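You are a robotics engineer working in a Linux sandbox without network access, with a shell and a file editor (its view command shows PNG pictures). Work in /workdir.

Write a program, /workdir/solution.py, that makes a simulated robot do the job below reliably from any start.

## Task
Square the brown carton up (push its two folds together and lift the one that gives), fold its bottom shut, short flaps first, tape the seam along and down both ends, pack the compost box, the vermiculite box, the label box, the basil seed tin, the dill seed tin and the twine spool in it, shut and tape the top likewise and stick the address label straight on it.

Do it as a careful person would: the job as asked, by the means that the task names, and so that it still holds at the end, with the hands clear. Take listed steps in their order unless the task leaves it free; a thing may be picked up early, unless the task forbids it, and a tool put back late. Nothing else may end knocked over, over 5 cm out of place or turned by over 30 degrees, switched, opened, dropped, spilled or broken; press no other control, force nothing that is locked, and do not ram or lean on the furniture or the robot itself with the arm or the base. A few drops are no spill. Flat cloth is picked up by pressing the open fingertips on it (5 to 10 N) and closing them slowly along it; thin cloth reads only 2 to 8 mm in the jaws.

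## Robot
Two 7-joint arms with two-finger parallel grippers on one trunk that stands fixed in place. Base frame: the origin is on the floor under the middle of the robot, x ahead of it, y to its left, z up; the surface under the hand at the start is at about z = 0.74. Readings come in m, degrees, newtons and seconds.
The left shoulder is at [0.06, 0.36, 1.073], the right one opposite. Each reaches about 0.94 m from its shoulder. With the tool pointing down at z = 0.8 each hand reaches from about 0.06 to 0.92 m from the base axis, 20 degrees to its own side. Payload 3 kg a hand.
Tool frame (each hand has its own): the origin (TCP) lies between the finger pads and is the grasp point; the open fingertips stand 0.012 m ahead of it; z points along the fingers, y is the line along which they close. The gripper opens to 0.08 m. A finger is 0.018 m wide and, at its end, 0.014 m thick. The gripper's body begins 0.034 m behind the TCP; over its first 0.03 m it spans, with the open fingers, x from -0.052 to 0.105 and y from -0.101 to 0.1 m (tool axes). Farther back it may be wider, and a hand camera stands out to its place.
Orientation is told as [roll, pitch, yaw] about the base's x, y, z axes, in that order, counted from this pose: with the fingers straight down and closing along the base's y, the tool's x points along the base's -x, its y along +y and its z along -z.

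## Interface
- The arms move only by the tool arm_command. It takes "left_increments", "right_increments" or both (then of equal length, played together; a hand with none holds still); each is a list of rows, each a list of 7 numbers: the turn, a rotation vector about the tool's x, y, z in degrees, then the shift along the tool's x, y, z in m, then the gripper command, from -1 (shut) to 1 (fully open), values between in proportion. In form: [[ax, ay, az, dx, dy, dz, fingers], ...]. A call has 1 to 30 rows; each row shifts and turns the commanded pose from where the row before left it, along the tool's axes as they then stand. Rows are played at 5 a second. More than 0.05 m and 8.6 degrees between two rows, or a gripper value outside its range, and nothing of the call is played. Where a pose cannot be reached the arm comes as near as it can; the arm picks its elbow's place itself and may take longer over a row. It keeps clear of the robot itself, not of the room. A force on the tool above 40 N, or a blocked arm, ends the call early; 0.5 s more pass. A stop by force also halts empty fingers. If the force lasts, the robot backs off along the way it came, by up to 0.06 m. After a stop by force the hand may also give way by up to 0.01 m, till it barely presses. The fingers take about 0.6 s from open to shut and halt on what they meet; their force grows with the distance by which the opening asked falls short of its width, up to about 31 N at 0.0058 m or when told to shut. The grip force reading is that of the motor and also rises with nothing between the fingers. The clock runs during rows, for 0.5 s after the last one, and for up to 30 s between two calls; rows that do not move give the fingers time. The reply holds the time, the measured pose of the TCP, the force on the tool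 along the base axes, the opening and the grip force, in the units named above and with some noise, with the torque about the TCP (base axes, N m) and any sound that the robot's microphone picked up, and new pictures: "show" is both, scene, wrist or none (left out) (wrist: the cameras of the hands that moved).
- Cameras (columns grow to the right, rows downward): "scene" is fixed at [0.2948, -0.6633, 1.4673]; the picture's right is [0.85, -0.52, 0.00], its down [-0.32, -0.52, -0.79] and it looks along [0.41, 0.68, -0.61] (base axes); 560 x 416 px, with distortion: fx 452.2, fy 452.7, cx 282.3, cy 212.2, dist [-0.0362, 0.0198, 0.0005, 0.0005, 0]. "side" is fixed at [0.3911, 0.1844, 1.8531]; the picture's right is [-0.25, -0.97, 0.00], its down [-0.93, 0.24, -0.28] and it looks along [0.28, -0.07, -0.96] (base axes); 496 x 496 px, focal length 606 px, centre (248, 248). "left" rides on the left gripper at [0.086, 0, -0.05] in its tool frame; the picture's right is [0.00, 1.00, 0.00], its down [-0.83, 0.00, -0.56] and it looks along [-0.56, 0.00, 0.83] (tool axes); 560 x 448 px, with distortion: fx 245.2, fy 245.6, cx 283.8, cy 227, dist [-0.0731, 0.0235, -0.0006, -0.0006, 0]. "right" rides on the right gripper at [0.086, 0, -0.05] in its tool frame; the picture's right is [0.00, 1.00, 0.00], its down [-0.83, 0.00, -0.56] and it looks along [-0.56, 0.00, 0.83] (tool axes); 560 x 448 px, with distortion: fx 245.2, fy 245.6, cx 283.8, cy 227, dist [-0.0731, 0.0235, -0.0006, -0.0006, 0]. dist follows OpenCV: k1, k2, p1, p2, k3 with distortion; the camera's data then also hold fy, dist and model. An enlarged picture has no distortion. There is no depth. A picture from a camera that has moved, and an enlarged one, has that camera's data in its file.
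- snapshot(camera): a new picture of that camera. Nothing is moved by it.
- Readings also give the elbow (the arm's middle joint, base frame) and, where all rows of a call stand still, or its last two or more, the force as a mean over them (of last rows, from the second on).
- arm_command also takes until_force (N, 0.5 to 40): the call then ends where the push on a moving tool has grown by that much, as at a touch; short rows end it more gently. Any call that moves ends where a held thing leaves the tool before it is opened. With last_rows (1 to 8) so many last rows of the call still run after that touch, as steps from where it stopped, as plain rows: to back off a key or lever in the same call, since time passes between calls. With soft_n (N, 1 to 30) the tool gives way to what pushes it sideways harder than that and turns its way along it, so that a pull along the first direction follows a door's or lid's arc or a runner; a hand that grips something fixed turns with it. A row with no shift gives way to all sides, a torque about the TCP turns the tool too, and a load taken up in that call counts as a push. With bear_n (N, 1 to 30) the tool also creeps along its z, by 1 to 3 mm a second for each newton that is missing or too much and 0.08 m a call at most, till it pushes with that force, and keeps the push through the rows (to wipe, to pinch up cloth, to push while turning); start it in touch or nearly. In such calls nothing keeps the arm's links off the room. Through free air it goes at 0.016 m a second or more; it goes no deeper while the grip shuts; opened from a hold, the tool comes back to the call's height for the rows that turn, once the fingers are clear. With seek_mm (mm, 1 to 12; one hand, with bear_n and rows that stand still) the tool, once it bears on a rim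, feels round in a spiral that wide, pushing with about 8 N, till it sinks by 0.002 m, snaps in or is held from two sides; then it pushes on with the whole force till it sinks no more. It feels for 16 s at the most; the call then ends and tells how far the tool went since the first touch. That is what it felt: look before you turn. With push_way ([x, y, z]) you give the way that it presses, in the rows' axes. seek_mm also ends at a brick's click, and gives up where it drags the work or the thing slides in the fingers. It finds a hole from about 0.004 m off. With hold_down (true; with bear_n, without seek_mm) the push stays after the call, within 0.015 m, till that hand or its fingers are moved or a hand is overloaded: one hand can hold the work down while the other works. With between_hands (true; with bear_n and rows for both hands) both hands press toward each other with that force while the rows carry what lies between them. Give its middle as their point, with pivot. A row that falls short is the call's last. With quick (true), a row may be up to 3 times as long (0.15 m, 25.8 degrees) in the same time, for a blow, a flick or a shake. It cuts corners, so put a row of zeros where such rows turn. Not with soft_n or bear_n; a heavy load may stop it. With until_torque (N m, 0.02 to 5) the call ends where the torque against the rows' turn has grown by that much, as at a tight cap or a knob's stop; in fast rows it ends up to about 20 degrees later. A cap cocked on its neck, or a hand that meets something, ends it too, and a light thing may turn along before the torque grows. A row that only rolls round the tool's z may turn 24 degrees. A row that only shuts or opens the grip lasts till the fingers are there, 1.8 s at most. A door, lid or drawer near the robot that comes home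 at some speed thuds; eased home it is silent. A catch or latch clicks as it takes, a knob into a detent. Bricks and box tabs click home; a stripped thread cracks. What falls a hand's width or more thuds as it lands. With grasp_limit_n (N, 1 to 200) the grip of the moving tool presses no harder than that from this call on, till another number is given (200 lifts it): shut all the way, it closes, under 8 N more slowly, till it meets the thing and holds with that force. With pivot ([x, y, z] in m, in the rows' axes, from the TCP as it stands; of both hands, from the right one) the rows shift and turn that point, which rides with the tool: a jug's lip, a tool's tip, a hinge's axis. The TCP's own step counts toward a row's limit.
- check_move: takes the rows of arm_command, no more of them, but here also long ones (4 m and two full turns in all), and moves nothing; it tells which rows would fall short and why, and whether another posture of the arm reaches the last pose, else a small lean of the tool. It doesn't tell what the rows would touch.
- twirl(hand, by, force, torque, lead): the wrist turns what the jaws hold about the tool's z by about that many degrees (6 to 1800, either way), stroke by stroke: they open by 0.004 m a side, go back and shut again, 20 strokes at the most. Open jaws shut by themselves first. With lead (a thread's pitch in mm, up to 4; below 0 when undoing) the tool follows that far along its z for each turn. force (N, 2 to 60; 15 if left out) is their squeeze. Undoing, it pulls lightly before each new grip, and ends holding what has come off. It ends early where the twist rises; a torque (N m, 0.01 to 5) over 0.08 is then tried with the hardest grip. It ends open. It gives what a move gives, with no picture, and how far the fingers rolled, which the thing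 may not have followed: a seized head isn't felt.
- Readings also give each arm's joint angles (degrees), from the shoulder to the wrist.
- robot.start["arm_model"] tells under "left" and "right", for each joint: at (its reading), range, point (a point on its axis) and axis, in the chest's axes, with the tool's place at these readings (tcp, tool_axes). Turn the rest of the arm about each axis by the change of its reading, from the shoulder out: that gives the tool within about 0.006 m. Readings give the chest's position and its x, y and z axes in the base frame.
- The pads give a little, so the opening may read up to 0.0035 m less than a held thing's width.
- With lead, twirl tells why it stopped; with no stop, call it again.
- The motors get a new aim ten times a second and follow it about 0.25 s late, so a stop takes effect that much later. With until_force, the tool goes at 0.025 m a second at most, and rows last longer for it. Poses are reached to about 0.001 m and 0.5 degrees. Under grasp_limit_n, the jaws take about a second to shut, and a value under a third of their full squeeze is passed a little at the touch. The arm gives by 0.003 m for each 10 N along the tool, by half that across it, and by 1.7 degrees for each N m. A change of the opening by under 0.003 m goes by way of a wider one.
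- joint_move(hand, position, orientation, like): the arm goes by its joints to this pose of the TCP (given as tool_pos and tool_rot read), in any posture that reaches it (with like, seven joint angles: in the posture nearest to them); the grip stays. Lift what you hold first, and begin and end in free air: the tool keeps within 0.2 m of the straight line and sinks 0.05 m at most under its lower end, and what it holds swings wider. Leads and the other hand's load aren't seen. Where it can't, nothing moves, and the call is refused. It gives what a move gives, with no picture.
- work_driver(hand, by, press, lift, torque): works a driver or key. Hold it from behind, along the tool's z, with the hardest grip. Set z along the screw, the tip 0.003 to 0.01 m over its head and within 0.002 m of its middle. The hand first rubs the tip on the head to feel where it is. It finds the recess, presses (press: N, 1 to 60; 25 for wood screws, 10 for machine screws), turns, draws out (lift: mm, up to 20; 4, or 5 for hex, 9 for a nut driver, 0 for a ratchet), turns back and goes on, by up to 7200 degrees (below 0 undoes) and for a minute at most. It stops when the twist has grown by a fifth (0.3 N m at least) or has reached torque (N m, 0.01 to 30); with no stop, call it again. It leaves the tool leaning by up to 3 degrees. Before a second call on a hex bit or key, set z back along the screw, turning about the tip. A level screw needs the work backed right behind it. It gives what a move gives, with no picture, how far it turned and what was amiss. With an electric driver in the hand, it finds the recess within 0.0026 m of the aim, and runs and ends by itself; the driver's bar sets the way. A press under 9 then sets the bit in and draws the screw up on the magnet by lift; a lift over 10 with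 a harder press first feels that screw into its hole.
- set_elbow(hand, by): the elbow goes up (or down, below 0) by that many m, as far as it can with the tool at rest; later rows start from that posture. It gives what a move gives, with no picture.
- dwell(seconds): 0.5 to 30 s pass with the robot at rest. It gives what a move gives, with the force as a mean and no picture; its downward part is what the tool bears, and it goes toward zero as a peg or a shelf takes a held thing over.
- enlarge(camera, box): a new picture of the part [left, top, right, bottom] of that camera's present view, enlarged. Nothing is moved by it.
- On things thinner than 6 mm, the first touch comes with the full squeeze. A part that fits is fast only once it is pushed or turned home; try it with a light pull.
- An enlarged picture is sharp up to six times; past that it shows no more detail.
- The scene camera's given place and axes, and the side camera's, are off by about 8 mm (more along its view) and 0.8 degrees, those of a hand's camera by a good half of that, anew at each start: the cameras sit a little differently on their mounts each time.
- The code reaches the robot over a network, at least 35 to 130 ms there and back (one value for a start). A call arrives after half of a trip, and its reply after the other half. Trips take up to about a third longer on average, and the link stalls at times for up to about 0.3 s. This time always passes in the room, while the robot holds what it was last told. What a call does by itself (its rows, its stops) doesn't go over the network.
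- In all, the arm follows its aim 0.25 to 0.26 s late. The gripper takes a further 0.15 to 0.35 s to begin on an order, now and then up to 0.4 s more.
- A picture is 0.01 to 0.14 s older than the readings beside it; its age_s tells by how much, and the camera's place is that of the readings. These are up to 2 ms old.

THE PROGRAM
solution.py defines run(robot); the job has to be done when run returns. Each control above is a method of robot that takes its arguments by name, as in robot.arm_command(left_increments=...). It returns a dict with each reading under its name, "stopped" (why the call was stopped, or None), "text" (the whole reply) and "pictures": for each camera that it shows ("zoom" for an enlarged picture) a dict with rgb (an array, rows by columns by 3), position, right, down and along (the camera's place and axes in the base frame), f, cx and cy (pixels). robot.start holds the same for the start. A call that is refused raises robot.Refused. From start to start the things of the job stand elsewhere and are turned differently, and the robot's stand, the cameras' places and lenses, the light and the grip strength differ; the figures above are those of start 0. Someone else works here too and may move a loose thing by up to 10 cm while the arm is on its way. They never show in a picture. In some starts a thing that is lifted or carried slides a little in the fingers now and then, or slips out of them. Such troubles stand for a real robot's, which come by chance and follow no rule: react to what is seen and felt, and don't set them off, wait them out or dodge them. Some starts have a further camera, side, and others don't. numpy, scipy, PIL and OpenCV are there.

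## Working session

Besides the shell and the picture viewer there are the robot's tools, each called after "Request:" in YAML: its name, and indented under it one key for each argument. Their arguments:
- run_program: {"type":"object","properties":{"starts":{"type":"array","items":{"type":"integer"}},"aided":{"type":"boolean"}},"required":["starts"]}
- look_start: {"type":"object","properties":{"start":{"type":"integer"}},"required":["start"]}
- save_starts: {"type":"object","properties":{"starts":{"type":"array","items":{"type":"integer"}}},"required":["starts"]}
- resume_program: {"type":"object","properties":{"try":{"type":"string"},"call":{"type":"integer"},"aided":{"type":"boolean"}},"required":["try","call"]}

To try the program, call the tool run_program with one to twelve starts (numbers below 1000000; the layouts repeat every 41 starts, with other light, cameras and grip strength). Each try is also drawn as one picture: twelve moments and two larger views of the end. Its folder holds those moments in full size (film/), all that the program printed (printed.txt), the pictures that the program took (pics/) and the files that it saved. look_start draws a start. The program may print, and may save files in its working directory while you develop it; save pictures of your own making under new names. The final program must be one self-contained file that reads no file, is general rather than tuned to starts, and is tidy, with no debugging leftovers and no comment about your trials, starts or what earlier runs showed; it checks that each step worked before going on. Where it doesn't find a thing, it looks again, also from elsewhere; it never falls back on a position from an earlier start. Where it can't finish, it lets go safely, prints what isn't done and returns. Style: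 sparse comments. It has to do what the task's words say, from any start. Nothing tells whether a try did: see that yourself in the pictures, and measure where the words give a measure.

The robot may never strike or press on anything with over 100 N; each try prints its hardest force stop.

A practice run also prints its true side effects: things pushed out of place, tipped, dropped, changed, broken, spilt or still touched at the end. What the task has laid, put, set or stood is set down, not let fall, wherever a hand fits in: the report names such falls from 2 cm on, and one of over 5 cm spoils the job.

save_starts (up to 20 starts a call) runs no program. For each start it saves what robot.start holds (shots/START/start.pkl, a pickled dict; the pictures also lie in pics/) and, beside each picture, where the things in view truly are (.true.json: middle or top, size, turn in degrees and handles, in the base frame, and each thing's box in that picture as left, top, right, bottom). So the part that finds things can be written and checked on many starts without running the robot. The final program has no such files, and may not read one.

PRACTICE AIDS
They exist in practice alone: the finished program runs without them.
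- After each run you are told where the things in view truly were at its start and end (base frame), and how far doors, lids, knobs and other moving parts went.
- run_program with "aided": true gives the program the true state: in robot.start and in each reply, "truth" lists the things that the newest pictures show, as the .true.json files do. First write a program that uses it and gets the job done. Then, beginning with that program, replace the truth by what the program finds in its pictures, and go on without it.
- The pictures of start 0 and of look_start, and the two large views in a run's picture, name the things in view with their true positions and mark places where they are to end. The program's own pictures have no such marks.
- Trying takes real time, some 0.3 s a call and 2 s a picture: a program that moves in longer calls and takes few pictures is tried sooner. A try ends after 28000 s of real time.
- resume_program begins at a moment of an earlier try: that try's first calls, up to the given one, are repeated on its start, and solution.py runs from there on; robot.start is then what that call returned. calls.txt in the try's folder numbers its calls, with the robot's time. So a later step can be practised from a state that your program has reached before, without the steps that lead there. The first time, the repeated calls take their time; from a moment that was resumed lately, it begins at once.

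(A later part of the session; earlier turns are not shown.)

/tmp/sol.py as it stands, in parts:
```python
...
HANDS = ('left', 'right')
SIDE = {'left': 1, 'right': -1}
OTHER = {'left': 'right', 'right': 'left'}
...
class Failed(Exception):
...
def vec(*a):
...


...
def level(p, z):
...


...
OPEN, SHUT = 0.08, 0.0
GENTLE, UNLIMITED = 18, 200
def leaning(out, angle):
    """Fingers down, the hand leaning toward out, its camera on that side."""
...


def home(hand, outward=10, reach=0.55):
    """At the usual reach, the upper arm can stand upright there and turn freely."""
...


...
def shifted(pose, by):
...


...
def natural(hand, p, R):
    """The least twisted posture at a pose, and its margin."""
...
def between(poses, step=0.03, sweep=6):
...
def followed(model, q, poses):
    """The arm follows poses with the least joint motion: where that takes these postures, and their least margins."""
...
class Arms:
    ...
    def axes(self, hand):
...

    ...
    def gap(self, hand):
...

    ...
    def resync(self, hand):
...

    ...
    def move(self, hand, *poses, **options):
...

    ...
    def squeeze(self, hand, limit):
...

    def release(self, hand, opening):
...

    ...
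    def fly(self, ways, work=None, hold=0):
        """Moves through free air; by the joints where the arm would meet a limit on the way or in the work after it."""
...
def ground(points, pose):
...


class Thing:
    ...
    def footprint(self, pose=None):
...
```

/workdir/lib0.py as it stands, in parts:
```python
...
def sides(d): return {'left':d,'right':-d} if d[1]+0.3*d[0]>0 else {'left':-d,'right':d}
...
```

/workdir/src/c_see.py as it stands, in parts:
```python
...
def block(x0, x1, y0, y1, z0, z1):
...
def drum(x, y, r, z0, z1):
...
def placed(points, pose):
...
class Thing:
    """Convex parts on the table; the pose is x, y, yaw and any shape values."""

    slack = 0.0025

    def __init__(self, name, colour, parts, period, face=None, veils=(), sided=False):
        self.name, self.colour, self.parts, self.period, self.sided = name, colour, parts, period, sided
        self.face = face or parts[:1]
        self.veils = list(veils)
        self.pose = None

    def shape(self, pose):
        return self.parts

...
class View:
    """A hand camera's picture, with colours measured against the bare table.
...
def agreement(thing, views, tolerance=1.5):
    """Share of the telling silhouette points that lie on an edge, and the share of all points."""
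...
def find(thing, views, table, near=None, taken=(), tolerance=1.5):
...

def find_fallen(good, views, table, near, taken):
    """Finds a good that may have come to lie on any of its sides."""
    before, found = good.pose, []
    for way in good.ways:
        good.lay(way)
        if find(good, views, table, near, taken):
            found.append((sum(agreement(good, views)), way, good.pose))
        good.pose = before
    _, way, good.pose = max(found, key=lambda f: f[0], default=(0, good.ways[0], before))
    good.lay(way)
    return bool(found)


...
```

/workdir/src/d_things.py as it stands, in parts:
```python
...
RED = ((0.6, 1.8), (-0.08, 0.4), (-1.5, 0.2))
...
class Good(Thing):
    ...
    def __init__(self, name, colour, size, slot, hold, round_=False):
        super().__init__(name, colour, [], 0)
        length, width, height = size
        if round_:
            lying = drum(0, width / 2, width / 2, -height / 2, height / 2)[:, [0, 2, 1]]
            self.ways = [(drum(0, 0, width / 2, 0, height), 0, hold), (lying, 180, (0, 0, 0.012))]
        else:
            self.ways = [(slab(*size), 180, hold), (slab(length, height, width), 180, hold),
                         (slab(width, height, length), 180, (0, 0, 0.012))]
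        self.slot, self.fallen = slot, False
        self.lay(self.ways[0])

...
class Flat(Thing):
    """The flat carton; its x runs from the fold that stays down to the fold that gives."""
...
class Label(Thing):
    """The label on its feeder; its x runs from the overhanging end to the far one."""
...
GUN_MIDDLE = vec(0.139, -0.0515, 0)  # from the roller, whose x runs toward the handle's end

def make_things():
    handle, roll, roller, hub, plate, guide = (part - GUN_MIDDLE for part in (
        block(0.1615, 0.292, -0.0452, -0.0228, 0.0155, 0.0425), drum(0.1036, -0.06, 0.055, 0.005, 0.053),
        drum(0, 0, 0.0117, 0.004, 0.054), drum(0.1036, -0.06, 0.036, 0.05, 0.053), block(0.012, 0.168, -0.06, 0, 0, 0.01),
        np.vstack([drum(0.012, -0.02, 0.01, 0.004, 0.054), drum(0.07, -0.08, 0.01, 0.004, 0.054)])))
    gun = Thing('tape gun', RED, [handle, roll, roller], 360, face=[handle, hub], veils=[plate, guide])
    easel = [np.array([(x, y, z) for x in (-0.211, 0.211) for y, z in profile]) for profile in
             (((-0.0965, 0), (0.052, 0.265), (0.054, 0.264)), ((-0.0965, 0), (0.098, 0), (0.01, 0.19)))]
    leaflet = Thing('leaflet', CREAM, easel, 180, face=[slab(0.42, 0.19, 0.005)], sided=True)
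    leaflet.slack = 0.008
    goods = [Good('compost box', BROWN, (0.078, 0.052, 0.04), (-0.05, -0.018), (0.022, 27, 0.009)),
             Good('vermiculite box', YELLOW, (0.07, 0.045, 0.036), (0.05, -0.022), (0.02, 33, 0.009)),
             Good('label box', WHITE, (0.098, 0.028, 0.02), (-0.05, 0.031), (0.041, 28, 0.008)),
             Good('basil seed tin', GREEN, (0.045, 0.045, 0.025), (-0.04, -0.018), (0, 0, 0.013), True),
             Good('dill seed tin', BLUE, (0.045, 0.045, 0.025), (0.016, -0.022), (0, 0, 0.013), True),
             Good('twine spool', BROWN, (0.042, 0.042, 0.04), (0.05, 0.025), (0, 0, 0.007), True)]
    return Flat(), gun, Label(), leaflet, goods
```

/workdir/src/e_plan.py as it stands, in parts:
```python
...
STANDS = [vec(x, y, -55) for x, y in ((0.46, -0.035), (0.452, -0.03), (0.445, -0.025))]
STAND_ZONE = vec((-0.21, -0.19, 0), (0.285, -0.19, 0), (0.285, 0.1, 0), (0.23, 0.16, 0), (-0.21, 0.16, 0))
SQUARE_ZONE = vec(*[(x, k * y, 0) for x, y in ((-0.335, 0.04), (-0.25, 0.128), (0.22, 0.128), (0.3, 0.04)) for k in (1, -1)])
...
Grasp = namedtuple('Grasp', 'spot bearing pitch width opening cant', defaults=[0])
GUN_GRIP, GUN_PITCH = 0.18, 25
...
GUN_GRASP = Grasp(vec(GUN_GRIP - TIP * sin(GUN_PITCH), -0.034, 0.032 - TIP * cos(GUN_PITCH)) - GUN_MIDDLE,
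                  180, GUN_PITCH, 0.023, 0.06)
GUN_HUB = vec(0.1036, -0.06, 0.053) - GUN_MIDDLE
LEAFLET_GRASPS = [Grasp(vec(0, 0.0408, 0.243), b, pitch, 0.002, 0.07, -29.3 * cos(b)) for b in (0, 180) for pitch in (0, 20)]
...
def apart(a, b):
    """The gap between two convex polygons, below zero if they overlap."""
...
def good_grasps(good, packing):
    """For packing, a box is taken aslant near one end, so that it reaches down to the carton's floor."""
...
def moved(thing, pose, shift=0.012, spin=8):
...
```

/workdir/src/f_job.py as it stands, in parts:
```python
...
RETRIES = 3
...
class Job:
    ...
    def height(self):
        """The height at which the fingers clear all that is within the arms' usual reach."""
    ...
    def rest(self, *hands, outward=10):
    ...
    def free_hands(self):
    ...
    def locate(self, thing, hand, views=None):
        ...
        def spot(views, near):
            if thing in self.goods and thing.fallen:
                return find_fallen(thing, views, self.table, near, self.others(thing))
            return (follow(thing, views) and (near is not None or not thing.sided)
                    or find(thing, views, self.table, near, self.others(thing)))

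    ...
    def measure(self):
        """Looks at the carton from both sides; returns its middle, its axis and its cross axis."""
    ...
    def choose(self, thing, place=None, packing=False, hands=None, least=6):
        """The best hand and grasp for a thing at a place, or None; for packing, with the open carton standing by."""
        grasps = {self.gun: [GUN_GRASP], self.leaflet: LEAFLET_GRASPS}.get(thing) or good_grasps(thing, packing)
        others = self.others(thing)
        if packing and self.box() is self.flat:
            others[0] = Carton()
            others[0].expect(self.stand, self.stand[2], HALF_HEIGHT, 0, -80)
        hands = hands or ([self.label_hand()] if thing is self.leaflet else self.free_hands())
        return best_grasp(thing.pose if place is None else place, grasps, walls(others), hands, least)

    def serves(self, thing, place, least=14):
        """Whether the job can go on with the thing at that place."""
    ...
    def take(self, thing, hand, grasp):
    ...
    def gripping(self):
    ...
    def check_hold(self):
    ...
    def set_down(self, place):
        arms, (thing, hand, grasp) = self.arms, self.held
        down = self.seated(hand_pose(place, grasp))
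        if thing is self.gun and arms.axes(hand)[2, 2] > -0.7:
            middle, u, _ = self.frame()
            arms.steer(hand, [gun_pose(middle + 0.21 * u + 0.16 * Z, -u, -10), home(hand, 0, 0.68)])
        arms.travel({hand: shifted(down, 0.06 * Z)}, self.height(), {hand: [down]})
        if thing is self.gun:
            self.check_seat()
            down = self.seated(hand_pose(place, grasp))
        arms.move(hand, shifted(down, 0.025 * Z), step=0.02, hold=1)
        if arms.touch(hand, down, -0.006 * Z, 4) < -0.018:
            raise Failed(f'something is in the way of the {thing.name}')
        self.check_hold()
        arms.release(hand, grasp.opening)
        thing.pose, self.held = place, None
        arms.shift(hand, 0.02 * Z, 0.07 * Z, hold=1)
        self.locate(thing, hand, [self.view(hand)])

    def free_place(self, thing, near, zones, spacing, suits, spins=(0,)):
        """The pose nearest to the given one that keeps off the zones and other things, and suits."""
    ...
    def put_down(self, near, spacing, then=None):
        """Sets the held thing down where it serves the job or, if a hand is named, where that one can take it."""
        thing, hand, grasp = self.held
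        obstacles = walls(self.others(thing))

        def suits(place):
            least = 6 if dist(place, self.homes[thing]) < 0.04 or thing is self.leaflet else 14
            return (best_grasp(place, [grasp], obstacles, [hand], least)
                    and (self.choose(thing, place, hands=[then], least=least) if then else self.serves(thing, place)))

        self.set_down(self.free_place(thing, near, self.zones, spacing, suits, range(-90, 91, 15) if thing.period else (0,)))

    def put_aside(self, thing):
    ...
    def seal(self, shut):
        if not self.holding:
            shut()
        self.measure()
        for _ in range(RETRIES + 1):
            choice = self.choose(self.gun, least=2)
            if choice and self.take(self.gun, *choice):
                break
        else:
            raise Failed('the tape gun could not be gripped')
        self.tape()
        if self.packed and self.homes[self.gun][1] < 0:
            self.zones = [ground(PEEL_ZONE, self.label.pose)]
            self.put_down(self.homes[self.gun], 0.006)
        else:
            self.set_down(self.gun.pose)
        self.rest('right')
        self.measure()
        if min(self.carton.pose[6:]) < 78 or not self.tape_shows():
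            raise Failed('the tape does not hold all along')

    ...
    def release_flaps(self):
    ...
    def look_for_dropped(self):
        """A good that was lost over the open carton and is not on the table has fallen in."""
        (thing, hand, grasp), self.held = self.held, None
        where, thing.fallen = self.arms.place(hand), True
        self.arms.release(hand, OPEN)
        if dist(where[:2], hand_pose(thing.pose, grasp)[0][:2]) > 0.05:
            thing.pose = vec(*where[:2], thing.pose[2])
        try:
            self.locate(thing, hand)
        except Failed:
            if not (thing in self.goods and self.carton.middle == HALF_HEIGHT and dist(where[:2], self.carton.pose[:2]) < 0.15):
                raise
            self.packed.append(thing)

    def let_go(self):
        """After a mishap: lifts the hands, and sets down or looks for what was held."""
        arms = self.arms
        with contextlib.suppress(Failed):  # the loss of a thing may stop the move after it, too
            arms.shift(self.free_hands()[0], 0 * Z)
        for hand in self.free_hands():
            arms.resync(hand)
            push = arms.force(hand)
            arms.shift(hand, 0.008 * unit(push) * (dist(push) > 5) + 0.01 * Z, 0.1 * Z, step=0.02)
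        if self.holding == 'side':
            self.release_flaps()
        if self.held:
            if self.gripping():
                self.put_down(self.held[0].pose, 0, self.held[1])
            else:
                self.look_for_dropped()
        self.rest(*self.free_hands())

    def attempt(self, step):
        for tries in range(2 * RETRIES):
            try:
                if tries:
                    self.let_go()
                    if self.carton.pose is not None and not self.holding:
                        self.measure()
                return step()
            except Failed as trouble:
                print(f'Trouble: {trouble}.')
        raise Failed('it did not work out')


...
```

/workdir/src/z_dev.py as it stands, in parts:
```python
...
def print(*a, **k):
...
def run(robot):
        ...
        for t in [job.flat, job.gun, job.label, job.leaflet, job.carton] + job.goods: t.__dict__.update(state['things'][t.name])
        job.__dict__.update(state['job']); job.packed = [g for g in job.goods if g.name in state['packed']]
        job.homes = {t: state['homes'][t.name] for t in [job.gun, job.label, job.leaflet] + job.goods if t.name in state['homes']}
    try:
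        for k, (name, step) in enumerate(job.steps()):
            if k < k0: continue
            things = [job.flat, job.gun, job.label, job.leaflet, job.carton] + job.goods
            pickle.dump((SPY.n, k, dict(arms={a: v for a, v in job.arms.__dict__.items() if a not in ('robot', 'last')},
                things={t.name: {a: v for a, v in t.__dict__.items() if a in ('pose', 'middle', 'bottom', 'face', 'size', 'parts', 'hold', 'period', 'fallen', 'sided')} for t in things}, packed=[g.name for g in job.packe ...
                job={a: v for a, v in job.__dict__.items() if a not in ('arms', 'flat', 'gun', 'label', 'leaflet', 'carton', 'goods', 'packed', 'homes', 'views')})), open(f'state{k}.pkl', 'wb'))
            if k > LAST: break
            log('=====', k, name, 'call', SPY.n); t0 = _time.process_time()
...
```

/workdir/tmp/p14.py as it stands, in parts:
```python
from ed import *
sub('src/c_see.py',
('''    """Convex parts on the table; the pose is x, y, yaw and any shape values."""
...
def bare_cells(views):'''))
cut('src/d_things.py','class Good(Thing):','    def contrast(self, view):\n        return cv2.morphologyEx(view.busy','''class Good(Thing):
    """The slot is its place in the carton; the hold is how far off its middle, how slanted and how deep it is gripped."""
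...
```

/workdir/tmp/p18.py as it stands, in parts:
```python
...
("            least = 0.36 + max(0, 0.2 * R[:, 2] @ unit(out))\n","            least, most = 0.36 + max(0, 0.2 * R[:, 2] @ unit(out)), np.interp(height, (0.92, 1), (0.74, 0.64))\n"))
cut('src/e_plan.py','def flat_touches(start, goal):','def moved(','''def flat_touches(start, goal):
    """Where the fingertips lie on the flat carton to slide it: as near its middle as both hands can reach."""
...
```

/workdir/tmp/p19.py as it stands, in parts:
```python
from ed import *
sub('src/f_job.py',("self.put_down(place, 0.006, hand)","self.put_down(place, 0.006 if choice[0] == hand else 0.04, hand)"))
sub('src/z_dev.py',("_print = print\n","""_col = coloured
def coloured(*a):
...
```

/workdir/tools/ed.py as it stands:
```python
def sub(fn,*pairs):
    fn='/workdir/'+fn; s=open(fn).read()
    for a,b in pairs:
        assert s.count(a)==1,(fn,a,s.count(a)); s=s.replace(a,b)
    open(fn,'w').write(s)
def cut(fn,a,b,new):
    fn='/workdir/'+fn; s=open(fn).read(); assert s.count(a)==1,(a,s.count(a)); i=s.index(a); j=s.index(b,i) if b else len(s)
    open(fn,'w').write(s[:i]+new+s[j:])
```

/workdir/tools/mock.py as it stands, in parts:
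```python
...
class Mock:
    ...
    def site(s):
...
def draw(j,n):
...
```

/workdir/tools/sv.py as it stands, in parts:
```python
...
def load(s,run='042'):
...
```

```bash
cd /workdir; cat > tmp/e1.py <<'EOF'
from ed import *
sub('src/c_see.py',
("""    slack = 0.0025

""","""    slack, fallen = 0.0025, False

"""),
('''def find_fallen(good, views, table, near, taken):
    """Finds a good that may have come to lie on any of its sides."""
    before, found = good.pose, []
    for way in good.ways:
        good.lay(way)
        if find(good, views, table, near, taken):
            found.append((sum(agreement(good, views)), way, good.pose))
        good.pose = before
    _, way, good.pose = max(found, key=lambda f: f[0], default=(0, good.ways[0], before))
    good.lay(way)
''','''def find_fallen(thing, views, table, near, taken):
    """Finds a thing that may have come to lie on any of its sides."""
    before, found = thing.pose, []
    for way in thing.ways:
        thing.lay(way)
        if find(thing, views, table, near, taken):
            found.append((sum(agreement(thing, views)), way, thing.pose))
        thing.pose = before
    _, way, thing.pose = max(found, key=lambda f: f[0], default=(0, thing.ways[0], before))
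    thing.lay(way)
'''))
sub('src/d_things.py',
("        self.slot, self.fallen = slot, False\n","        self.slot = slot\n"))
cut('src/d_things.py','def make_things():',"    easel = ",'''class Gun(Thing):
    """The tape gun, which lies on its side plate unless it is overturned."""

    ways = (False, True)

    def __init__(self):
        super().__init__('tape gun', RED, [], 360)
        self.lay(False)

    def lay(self, overturned):
        handle, roll, roller, hub, plate, guide = (self.mirrored(part - GUN_MIDDLE, overturned) for part in (
            block(0.1615, 0.292, -0.0452, -0.0228, 0.0155, 0.0425), drum(0.1036, -0.06, 0.055, 0.005, 0.053),
            drum(0, 0, 0.0117, 0.004, 0.054),
            block(0.085, 0.125, -0.092, -0.07, 0.005, 0.008) if overturned else drum(0.1036, -0.06, 0.036, 0.05, 0.053),
            block(0.012, 0.168, -0.06, 0, 0, 0.01),
            np.vstack([drum(0.012, -0.02, 0.01, 0.004, 0.054), drum(0.07, -0.08, 0.01, 0.004, 0.054)])))
        self.parts, self.face, self.veils, self.overturned = [handle, roll, roller], [handle, hub], [plate, guide], overturned
        self.slack = 0.0025 * (1 + overturned)

    @staticmethod
    def mirrored(points, overturned):
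        return points * (1, -1, -1) + 0.056 * Z if overturned else points


def make_things():
''')
sub('src/d_things.py',("return Flat(), gun, Label()","return Flat(), Gun(), Label()"))
EOF
PYTHONPATH=tools python3 tmp/e1.py; sed -n '/^class Gun/,/leaflet = /p' src/d_things.py | tail -8
cat > tmp/g1.py <<'EOF'
import glob,pickle,numpy as np,time
exec(''.join(open(f).read() for f in sorted(glob.glob('/workdir/src/[a-y]_*.py'))))
np.set_printoptions(precision=4,suppress=True,linewidth=170)
pics,fits,mount=pickle.load(open('runs/057_start142/pics.pkl','rb')); lay,table=pickle.load(open('runs/057_start142/layout.pkl','rb'))
D={p[0]:p for p in pics}
print([x for x in D[130][3] if 'gun' in x['name']])
def V(n): p=D[n]; return View(p[2],mount[p[1]],p[4],None)
for ns,near in (([130],vec(.695,.168,270)),([132,133,135,136,138,139,141,142,144,145],None),([117],vec(.73,.46,270)),([3,4,6,7,9,10,12,13,15,16],None)):
    g=Gun(); g.pose=vec(.695,.168,270); t=time.time()
    vs=[V(n) for n in ns if n in D]
    ok=find_fallen(g,vs,table,near,[]); print(ns,ok,g.overturned,g.pose,agreement(g,vs),time.time()-t, 'handle', placed(g.parts[0].mean(0),g.pose))
EOF
python3 tmp/g1.py
```

```text
    def mirrored(points, overturned):
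        return points * (1, -1, -1) + 0.056 * Z if overturned else points


def make_things():
    easel = [np.array([(x, y, z) for x in (-0.211, 0.211) for y, z in profile]) for profile in
             (((-0.0965, 0), (0.052, 0.265), (0.054, 0.264)), ((-0.0965, 0), (0.098, 0), (0.01, 0.19)))]
    leaflet = Thing('leaflet', CREAM, easel, 180, face=[slab(0.42, 0.19, 0.005)], sided=True)
[{'name': 'red tape gun', 'centre': [0.781, 0.286, 0.767], 'size': [0.307, 0.125, 0.058], 'yaw': 108.0, 'tilt': 176, 'foot_top_z': [0.727, 0.808], 'handles': [[0.794, 0.192, 0.761]]}]
[130] True True [  0.7806   0.2878 286.4108] (np.float64(0.974025974025974), np.float64(0.8333333333333334)) 0.5766518115997314 handle [0.7886 0.1987 0.767 ]
[132, 133, 135, 136, 138, 139, 141, 142, 144, 145] True True [  0.7809   0.2877 286.5607] (np.float64(0.8660907127429806), np.float64(0.7425925925925926)) 3.829063892364502 handle [0.7891 0.1986 0.767 ]
[117] True False [  0.7369   0.4635 270.4888] (np.float64(0.9927536231884058), np.float64(0.9448275862068966)) 0.4617159366607666 handle [0.7551 0.3759 0.769 ]
[3, 4, 6, 7, 9, 10, 12, 13, 15, 16] True False [  0.7366   0.4638 270.5768] (np.float64(0.9859649122807017), np.float64(0.8005698005698005)) 3.603925943374634 handle [0.7549 0.3762 0.769 ]
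```

```bash
cd /workdir; cat > tmp/e2.py <<'EOF'
from ed import *
sub('src/d_things.py',
("        return points * (1, -1, -1) + 0.056 * Z if overturned else points\n",
 "        return points @ vec((1, 0, -0.06), (0, -1, 0), (0, 0, -1)) + 0.0565 * Z if overturned else points\n"))
EOF
PYTHONPATH=tools python3 tmp/e2.py; python3 tmp/g1.py | tail -4
cat > tmp/g2.py <<'EOF'
import glob,pickle,numpy as np,time,sys
sys.path.insert(0,'tools'); import arm2
exec(''.join(open(f).read() for f in sorted(glob.glob('/workdir/src/[a-y]_*.py'))))
AM=pickle.load(open('/workdir/shots/0/start.pkl','rb'))['arm_model']
for x in (.4,.48,.56,.64):
  for z in (1.0,1.08,1.16,1.24,1.32):
    out=[]
    for h in HANDS:
        P=(vec(x,SIDE[h]*.003,z+.045*(h=='left')),leaning(SIDE[h]*Y,65))
        q,m=natural(h,*P); q0=natural(h,*home(h))[0]
        qq,l=followed(AM[h],q0[None],between([home(h),shifted(P,SIDE[h]*.1*Y),P]))
        out.append((None if q is None else q.round().astype(int).tolist(),round(m),qq[0],round(l[0])))
    print(x,z,*[(o[0],o[1],o[3]) for o in out],arm2.gap(out[0][2],out[1][2],.022,.022))
EOF
python3 tmp/g2.py
```

```text
[130] True True [  0.7809   0.2853 287.8244] (np.float64(0.9736842105263158), np.float64(0.8505747126436781)) 0.6161060333251953 handle [0.7911 0.1964 0.7622]
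[132, 133, 135, 136, 138, 139, 141, 142, 144, 145] True True [  0.7808   0.2872 287.817 ] (np.float64(0.9402985074626866), np.float64(0.8091743119266055)) 3.1092047691345215 handle [0.791  0.1983 0.7622]
[117] True False [  0.7369   0.4635 270.4888] (np.float64(0.9927536231884058), np.float64(0.9448275862068966)) 0.3645493984222412 handle [0.7551 0.3759 0.769 ]
[3, 4, 6, 7, 9, 10, 12, 13, 15, 16] True False [  0.7366   0.4638 270.5768] (np.float64(0.9859649122807017), np.float64(0.8005698005698005)) 2.666832447052002 handle [0.7549 0.3762 0.769 ]
0.4 1.0 ([116, -57, -77, 157, 24, -1, -88], 25, 25) ([-59, 62, 84, 157, -27, -5, -55], 25, 25) (np.float64(0.018), 'fing', 'fing')
0.4 1.08 ([106, -53, -63, 154, 22, 8, -76], 30, 30) ([111, -55, -71, 156, 22, 3, -82], 27, 27) (np.float64(0.018), 'fing', 'fing')
0.4 1.16 ([100, -52, -53, 149, 17, 17, -64], 38, 39) ([103, -52, -59, 152, 19, 12, -70], 33, 34) (np.float64(0.018), 'fing', 'fing')
0.4 1.24 ([95, -49, -45, 140, 19, 26, -58], 50, 52) ([97, -51, -49, 145, 18, 21, -61], 43, 45) (np.float64(0.018), 'fing', 'fing')
0.4 1.32 ([93, -46, -40, 130, 18, 35, -52], 53, 62) ([94, -48, -43, 136, 18, 30, -55], 51, 59) (np.float64(0.018), 'fing', 'fing')
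0.48 1.0 ([121, -57, -85, 145, 15, 8, -85], 41, 46) ([-56, 64, 85, 145, -7, 4, -73], 35, 45) (np.float64(0.018), 'fing', 'fing')
0.48 1.08 ([114, -52, -75, 142, 15, 15, -76], 47, 50) ([118, -55, -81, 144, 13, 11, -79], 44, 47) (np.float64(0.018), 'fing', 'fing')
0.48 1.16 ([108, -48, -65, 136, 18, 23, -70], 51, 58) ([111, -50, -70, 140, 16, 18, -73], 49, 53) (np.float64(0.018), 'fing', 'fing')
0.48 1.24 ([104, -44, -58, 128, 19, 32, -64], 55, 70) ([106, -46, -62, 133, 18, 27, -67], 53, 63) (np.float64(0.018), 'fing', 'fing')
0.48 1.32 ([102, -40, -53, 118, 19, 40, -58], 59, 76) ([103, -43, -56, 124, 19, 35, -61], 56, 75) (np.float64(0.018), 'fing', 'fing')
0.56 1.0 ([-53, 60, 87, 131, 4, 16, -79], 39, 67) ([-50, 62, 82, 131, 6, 13, -85], 37, 66) (np.float64(0.018), 'fing', 'fing')
0.56 1.08 ([124, -57, -85, 128, 2, 22, -70], 40, 71) ([126, -60, -89, 130, 1, 18, -73], 38, 68) (np.float64(0.018), 'fing', 'fing')
0.56 1.16 ([121, -53, -78, 123, 3, 29, -64], 43, 79) ([122, -55, -82, 126, 2, 25, -67], 42, 74) (np.float64(0.018), 'fing', 'fing')
0.56 1.24 ([40, -5, -16, 110, 68, 62, -94], 75, 74) ([21, -4, 2, 114, 72, 62, -100], 79, 79) (np.float64(0.018), 'fing', 'fing')
0.56 1.32 ([18, -5, 3, 100, 65, 68, -85], 65, 65) ([121, -49, -70, 111, 3, 39, -55], 43, 70) (np.float64(0.018), 'fing', 'fing')
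0.64 1.0 ([-11, 23, 36, 109, 70, 49, -118], 74, 73) ([-2, 26, 26, 109, 75, 51, -124], 73, 74) (np.float64(0.018), 'fing', 'fing')
0.64 1.08 ([-15, 17, 39, 106, 67, 53, -109], 71, 71) ([-5, 19, 28, 108, 72, 54, -115], 73, 73) (np.float64(0.018), 'fing', 'fing')
0.64 1.16 ([-17, 13, 41, 101, 64, 58, -100], 66, 66) ([-6, 13, 29, 104, 69, 58, -106], 69, 69) (np.float64(0.018), 'fing', 'fing')
0.64 1.24 ([-15, 10, 39, 94, 61, 63, -91], 59, 58) ([-4, 10, 26, 98, 66, 62, -97], 63, 63) (np.float64(0.018), 'fing', 'fing')
0.64 1.32 ([-5, 10, 27, 82, 59, 70, -82], 47, 47) ([2, 9, 18, 89, 63, 68, -88], 54, 54) (np.float64(0.018), 'fing', 'fing')
```

```bash
cd /workdir; cat > tmp/e3.py <<'EOF'
from ed import *
sub('src/e_plan.py',
("GUN_HUB = vec(","""GUN_REGRIP = 0.045
OVERTURNED_GRASP = Grasp(level(GUN_GRASP.spot * (1, -1, 1) + GUN_REGRIP * X, 0.013), 180, GUN_PITCH + 3.5, 0.023, 0.06)
GUN_HUB = vec("""))
sub('src/f_job.py',
("            if thing in self.goods and thing.fallen:\n","            if thing.fallen:\n"),
("""        grasps = {self.gun: [GUN_GRASP], self.leaflet: LEAFLET_GRASPS}.get(thing) or good_grasps(thing, packing)
""","""        special = {self.gun: [OVERTURNED_GRASP if self.gun.overturned else GUN_GRASP], self.leaflet: LEAFLET_GRASPS}
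        grasps = special.get(thing) or good_grasps(thing, packing)
"""),
("""        if thing is self.gun and arms.axes(hand)[2, 2] > -0.7:
""","""        if thing is self.gun and arms.axes(hand)[2, 2] > -0.7 and not thing.fallen:
"""),
("""            self.put_down(self.homes[self.gun], 0.006)
        else:
""","""            self.put_down(self.homes[self.gun], 0.006)
        elif min(apart(zone, self.gun.footprint()) for zone in self.zones) < 0:
            self.put_down(self.gun.pose, 0.012)
        else:
"""),
("""        where, thing.fallen = self.arms.place(hand), True
""","""        where, thing.fallen = self.arms.place(hand), thing is not self.leaflet
"""),
("""    def let_go(self):
""",'''    def pass_gun(self):
        """Hangs the held gun nose down between the hands, and the other hand takes it from its other side."""
        arms, (gun, giver, _), height = self.arms, self.held, self.height() + 0.14
        taker = OTHER[giver]

        def at(hand, out):
            place = vec(0.56, SIDE[hand] * (0.003 + out), height + GUN_REGRIP * (hand == giver))
            return place, leaning(SIDE[hand] * Y, 90 - GUN_PITCH)

        self.rest(*HANDS)
        arms.fly({giver: [at(giver, 0.25), at(giver, 0)], taker: [(*at(taker, 0.25), GUN_GRASP.opening), at(taker, 0.15)]},
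                 {taker: [at(taker, 0)]})
        arms.move(taker, at(taker, 0.04))
        if self.gripping() and not arms.move(taker, at(taker, 0), until_force=6):
            arms.squeeze(taker, UNLIMITED)
            if abs(arms.gap(taker) - GUN_GRASP.width) < 0.004:
                self.held, self.first_slip = (gun, taker, GUN_GRASP), np.zeros(3)
                gun.lay(False)
        free = OTHER[self.held[1]]
        arms.release(free, GUN_GRASP.opening)
        for hand in (free, OTHER[free]):
            arms.move(hand, at(hand, 0.25))
            self.rest(hand)
        self.check_hold()

    def recover_gun(self):
        """Turns the fallen gun over if need be, and leaves it where the right hand can take it."""
        gun = self.gun
        for _ in range(2 * RETRIES):
            if not gun.overturned and self.serves(gun, gun.pose):
                gun.fallen = False
                return
            if self.holding:
                self.release_flaps()
                self.measure()
            choice = self.choose(gun)
            if not (gun.overturned and choice):
                self.put_aside(gun)
            elif self.take(gun, *choice):
                self.pass_gun()
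                self.put_down(gun.pose, 0.03, 'right' if self.held[1] == 'left' else None)
        raise Failed('the fallen tape gun could not be laid ready')

    def let_go(self):
'''),
("""                self.look_for_dropped()
        self.rest(*self.free_hands())
""","""                self.look_for_dropped()
        self.rest(*self.free_hands())
"""),
("""                    self.let_go()
                    if self.carton.pose is not None and not self.holding:
                        self.measure()
""","""                    self.let_go()
                    if self.carton.pose is not None and not self.holding:
                        self.measure()
                    if self.gun.fallen:
                        self.recover_gun()
"""))
sub('src/z_dev.py',("'fallen', 'sided')","'fallen', 'sided', 'overturned', 'veils', 'slack')"))
EOF
PYTHONPATH=tools python3 tmp/e3.py
cat > tmp/exp_flip.py <<'EOF'
def experiment(job):
    pics, fits, mount = pickle.load(open('/workdir/runs/057_start142/pics.pkl', 'rb'))
    things = {t.name: t for t in [job.flat, job.gun, job.label, job.leaflet] + job.goods}
    first = {n: t.pose for n, t in things.items()}
    for n, _, name, ok, pose, _ in fits:
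        if ok and 35 < n < 123: things[name].pose = pose
    job.homes = {t: first[n] for n, t in things.items() if t is job.gun or t is not job.flat and moved(t, first[n], .03, 400)}
    job.leaflet.sided = False
    job.stand = STANDS[0]; job.zones = [ground(SQUARE_ZONE, job.flat.pose), ground(STAND_ZONE, job.stand)]
    job.arms.opening = {'left': SHUT, 'right': .06}
    for h in HANDS: job.arms.resync(h)
    job.held = (job.gun, 'left', GUN_GRASP)
    job.let_go()
    job.recover_gun()
    print('gun', job.gun.pose, job.gun.overturned)
EOF
cat > tmp/mflip.py <<'EOF'
import sys; sys.argv=['x']
__name__='m'; exec(open('/workdir/tools/mock.py').read()); FAST=True
exec(open('/workdir/tmp/exp_flip.py').read())
lay=pickle.load(open('/workdir/runs/057_start142/layout.pkl','rb'))
import itertools as it
for P in [(0.7809,0.2853,287.8),(.62,-.35,10),(.65,-.3,200),(.7,-.25,100),(.6,.3,0),(.7,0,180)]:
    m=Mock(lay,True); job=m.job=Job(m); job.table=lay[1]; t0=time.time()
    for t in [job.flat, job.gun, job.label, job.leaflet] + job.goods: t.pose=lay[0][t.name].copy()
    find=follow=lambda *a,**k:True; hub_slip=lambda v:np.zeros(3); S=[0]
    def find_fallen(t,*a):
        if not S[0]: t.lay(True); t.pose=vec(*P); S[0]=1
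        return True
    _ac=m.arm_command
    def ac(_ac=_ac,m=m,**kw):
        if 'pass_gun' in [f.f_code.co_name for f in m.site()] and 'grasp_limit_n' in kw:
            for h in HANDS:
                if kw.get(h+'_increments',[[0]])[0][-1]==-1: m.held[h]='tape gun'
        if 'pass_gun' in [f.f_code.co_name for f in m.site()]: kw.pop('until_force',None)
        return _ac(**kw)
    m.arm_command=ac; m.g['left']=0; m.p['left']=m.p['left']
    try: experiment(job); print(P,'done',m.n,round(m.t),round(time.time()-t0))
    except Failed as e: print(P,'FAILED',e,[f'{f.name}:{f.lineno}' for f in traceback.extract_tb(e.__traceback__)][1:])
    for k,v in m.notes.items(): print('    ',v[2],*k,round(v[0],3))
    draw(job,int(P[2]))
EOF
timeout 550 python3 tmp/mflip.py
```

```text
gun [  0.886  -0.03  212.8  ] False
(0.7809, 0.2853, 287.8) done 44 72 46
     27 recover_gun:2076>pass_gun:2049 arms close fing/fing 0.04
     28 recover_gun:2076>pass_gun:2050 arms close fing/body 0.02
     29 recover_gun:2076>pass_gun:2051 arms close fing/fing 0.018
     29 recover_gun:2076>pass_gun:2051 gun/hand near other arm 0.001
     30 recover_gun:2076>pass_gun:2056 arms close fing/body 0.02
     32 recover_gun:2076>pass_gun:2058 arms close fing/fing 0.041
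(0.62, -0.35, 10) FAILED there is no free place for the tape gun ['experiment:14', 'recover_gun:2074', 'put_aside:1443', 'draw_out:1478', 'free_place:1426']
(0.65, -0.3, 200) FAILED there is no free place for the tape gun ['experiment:14', 'recover_gun:2074', 'put_aside:1443', 'draw_out:1478', 'free_place:1426']
gun [  0.88  -0.04 160.  ] False
(0.7, -0.25, 100) done 52 92 6
     14 recover_gun:2075>take:1361 GUN near basil seed tin -0.011
     14 recover_gun:2075>take:1361 GUN near twine spool -0.001
     16 recover_gun:2075>take:1368 GUN near twine spool -0.017
     19 recover_gun:2076>pass_gun:2049 arms close fing/fing 0.04
     20 recover_gun:2076>pass_gun:2050 arms close body/fing 0.02
     21 recover_gun:2076>pass_gun:2051 arms close fing/fing 0.018
     21 recover_gun:2076>pass_gun:2051 gun/hand near other arm 0.001
     22 recover_gun:2076>pass_gun:2056 arms close body/fing 0.02
     24 recover_gun:2076>pass_gun:2058 arms close fing/fing 0.041
(0.6, 0.3, 0) FAILED there is no free place for the tape gun ['experiment:14', 'recover_gun:2077', 'put_down:1438', 'free_place:1426']
     19 recover_gun:2076>pass_gun:2049 arms close fing/fing 0.04
     20 recover_gun:2076>pass_gun:2050 arms close fing/body 0.02
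     21 recover_gun:2076>pass_gun:2051 arms close fing/fing 0.018
     21 recover_gun:2076>pass_gun:2051 gun/hand near other arm 0.001
     22 recover_gun:2076>pass_gun:2056 arms close fing/body 0.02
     24 recover_gun:2076>pass_gun:2058 arms close fing/fing 0.041
gun [  0.865  -0.045 180.   ] False
(0.7, 0, 180) done 36 61 1
     16 recover_gun:2075>take:1368 GUN near flat carton -0.003
     19 recover_gun:2076>pass_gun:2049 arms close fing/fing 0.04
     20 recover_gun:2076>pass_gun:2050 arms close fing/body 0.02
     21 recover_gun:2076>pass_gun:2051 arms close fing/fing 0.018
     21 recover_gun:2076>pass_gun:2051 gun/hand near other arm 0.001
     22 recover_gun:2076>pass_gun:2056 arms close fing/body 0.02
     24 recover_gun:2076>pass_gun:2058 arms close fing/fing 0.041
```

```bash
cd /workdir; cat > tmp/e4.py <<'EOF'
from ed import *
sub('src/f_job.py',
("""        self.set_down(self.free_place(thing, near, self.zones, spacing, suits, range(-90, 91, 15) if thing.period else (0,)))
""","""        most = thing.period // 2 if thing.fallen else min(thing.period, 90)
        self.set_down(self.free_place(thing, near, self.zones, spacing, suits, range(-most, most + 1, 15)))
"""))
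EOF
PYTHONPATH=tools python3 tmp/e4.py; sed -i 's/for P in \[.*/for P in [(0.7809,0.2853,287.8),(.6,.3,0)]:/' tmp/mflip.py; timeout 550 python3 tmp/mflip.py | grep -v "arms close\|other arm"; python3 tools/exp.py tmp/exp_flip.py 057_start142 1; sed -n 121,125p runs/057_start142/calls.txt
```

```text
gun [  0.871  -0.045 167.8  ] False
(0.7809, 0.2853, 287.8) done 44 70 37
gun [  0.885  -0.045 165.   ] False
(0.6, 0.3, 0) done 36 61 32
121 193.1 s snapshot
122 194.5 s arm_command
123 216.3 s arm_command
124 217.1 s arm_command
125 218.9 s arm_command
```

View /workdir/tmp/d287.png

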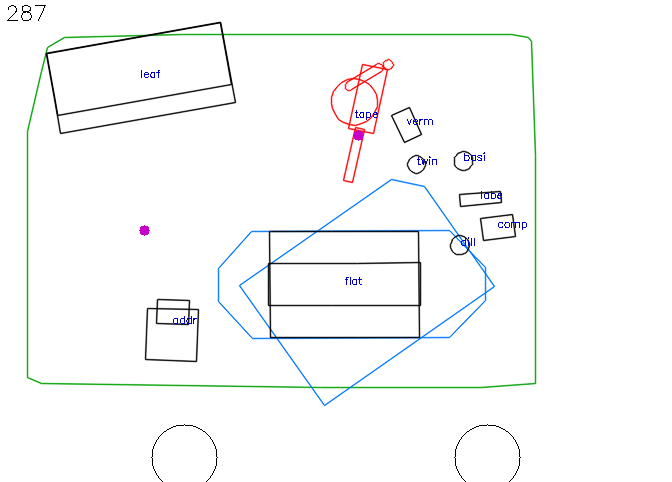

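Request:
resume_program:
  try: "057_start142"
  call: 123
  aided: true

```text
start 142: the program ran to its end; ended at 373 s after 72 calls; force stops 0; side effects: none; picture: runs/058_start142/film.png
truly, at the start (base frame, m): brown carton middle [0.743, 0.056, 0.742], turned 88.0 degrees; compost box middle [0.622, -0.146, 0.76], turned 82.0 degrees; brown carton inside top [0.788, 0.055, 0.819], turned 88.0 degrees; vermiculite box middle [0.852, -0.167, 0.758], turned -156.0 degrees; label box middle [0.676, -0.342, 0.75], turned 95.0 degrees; basil seed tin middle [0.765, -0.303, 0.752], turned 166.0 degrees; dill seed tin middle [0.566, -0.294, 0.752], turned 176.0 degrees; twine spool middle [0.7, -0.118, 0.76], turned -27.0 degrees; address label middle [0.379, 0.39, 0.815], turned 88.0 degrees; brown carton back top flap middle [0.659, 0.208, 0.751], turned to 0.0 degrees (shut 90.0, open 0.0); brown carton back wall middle [0.748, 0.205, 0.751], turned to 178.0 degrees (shut 90.0, open 0.0); leaflet middle [0.394, 0.056, 0.873], turned 100.0 degrees; brown carton front top flap middle [0.654, 0.058, 0.742], turned to 0.0 degrees (shut 90.0, open 0.0); red tape gun middle [0.738, 0.463, 0.769], turned 90.0 degrees; brown carton right bottom flap middle [0.833, 0.233, 0.744], turned to -0.0 degrees (shut 90.0, open 0.0); brown carton back bottom flap middle [0.836, 0.203, 0.751], turned to 0.0 degrees (shut 90.0, open 0.0)
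truly, at the end (base frame, m): brown carton middle [0.473, -0.095, 0.742], turned 90.0 degrees; compost box middle [0.609, -0.386, 0.76], turned 97.0 degrees; brown carton inside top [0.518, -0.095, 0.818], turned 90.0 degrees; vermiculite box middle [0.852, -0.167, 0.758], turned -156.0 degrees; label box middle [0.676, -0.342, 0.75], turned 95.0 degrees; basil seed tin middle [0.765, -0.303, 0.752], turned 166.0 degrees; dill seed tin middle [0.566, -0.294, 0.752], turned 176.0 degrees; twine spool middle [0.758, -0.192, 0.76], turned -26.0 degrees; address label middle [0.379, 0.39, 0.815], turned 88.0 degrees; red tape gun middle [0.876, -0.035, 0.769], turned -5.0 degrees; brown carton front bottom flap middle [0.562, -0.094, 0.742], turned to 0.1 degrees (shut 90.0, open 0.0); brown carton left bottom flap middle [0.558, -0.125, 0.748], turned to 0.0 degrees (shut 90.0, open 0.0); brown carton back bottom flap middle [0.561, 0.056, 0.751], turned to 0.0 degrees (shut 90.0, open 0.0); brown carton left wall middle [0.473, -0.125, 0.748], turned to 2.0 degrees (shut 90.0, open 0.0); brown carton back wall middle [0.473, 0.055, 0.751], turned to 178.0 degrees (shut 90.0, open 0.0); label feeder middle [0.353, 0.391, 0.777], turned 88.0 degrees
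truly, parts that move: brown carton back top flap turns from 90 (shut) to 0 (open) degrees: 0 at the start, 0 to 0.3 on the way, 0.3 at the end; brown carton back wall turns from 90 (shut) to 0 (open) degrees: 178 at the start, 178 to 178 on the way, 178 at the end; brown carton front top flap turns from 90 (shut) to 0 (open) degrees: 0 at the start, 0 to 0.1 on the way, 0.1 at the end; brown carton right bottom flap turns from 90 (shut) to 0 (open) degrees: -0 at the start, -0 to -0 on the way, 0 at the end; brown carton back bottom flap turns from 90 (shut) to 0 (open) degrees: 0 at the start, 0 to 0 on the way, 0 at the end; brown carton left top flap turns from 90 (shut) to 0 (open) degrees: 0 at the start, 0 to 0.3 on the way, 0.3 at the end; brown carton left wall turns from 90 (shut) to 0 (open) degrees: 2 at the start, 2 to 2 on the way, 2 at the end; brown carton left bottom flap turns from 90 (shut) to 0 (open) degrees: 0 at the start, 0 to 0 on the way, 0 at the end
gun [ 8.76654354e-01 -3.38487894e-02  1.75727081e+02] False
```

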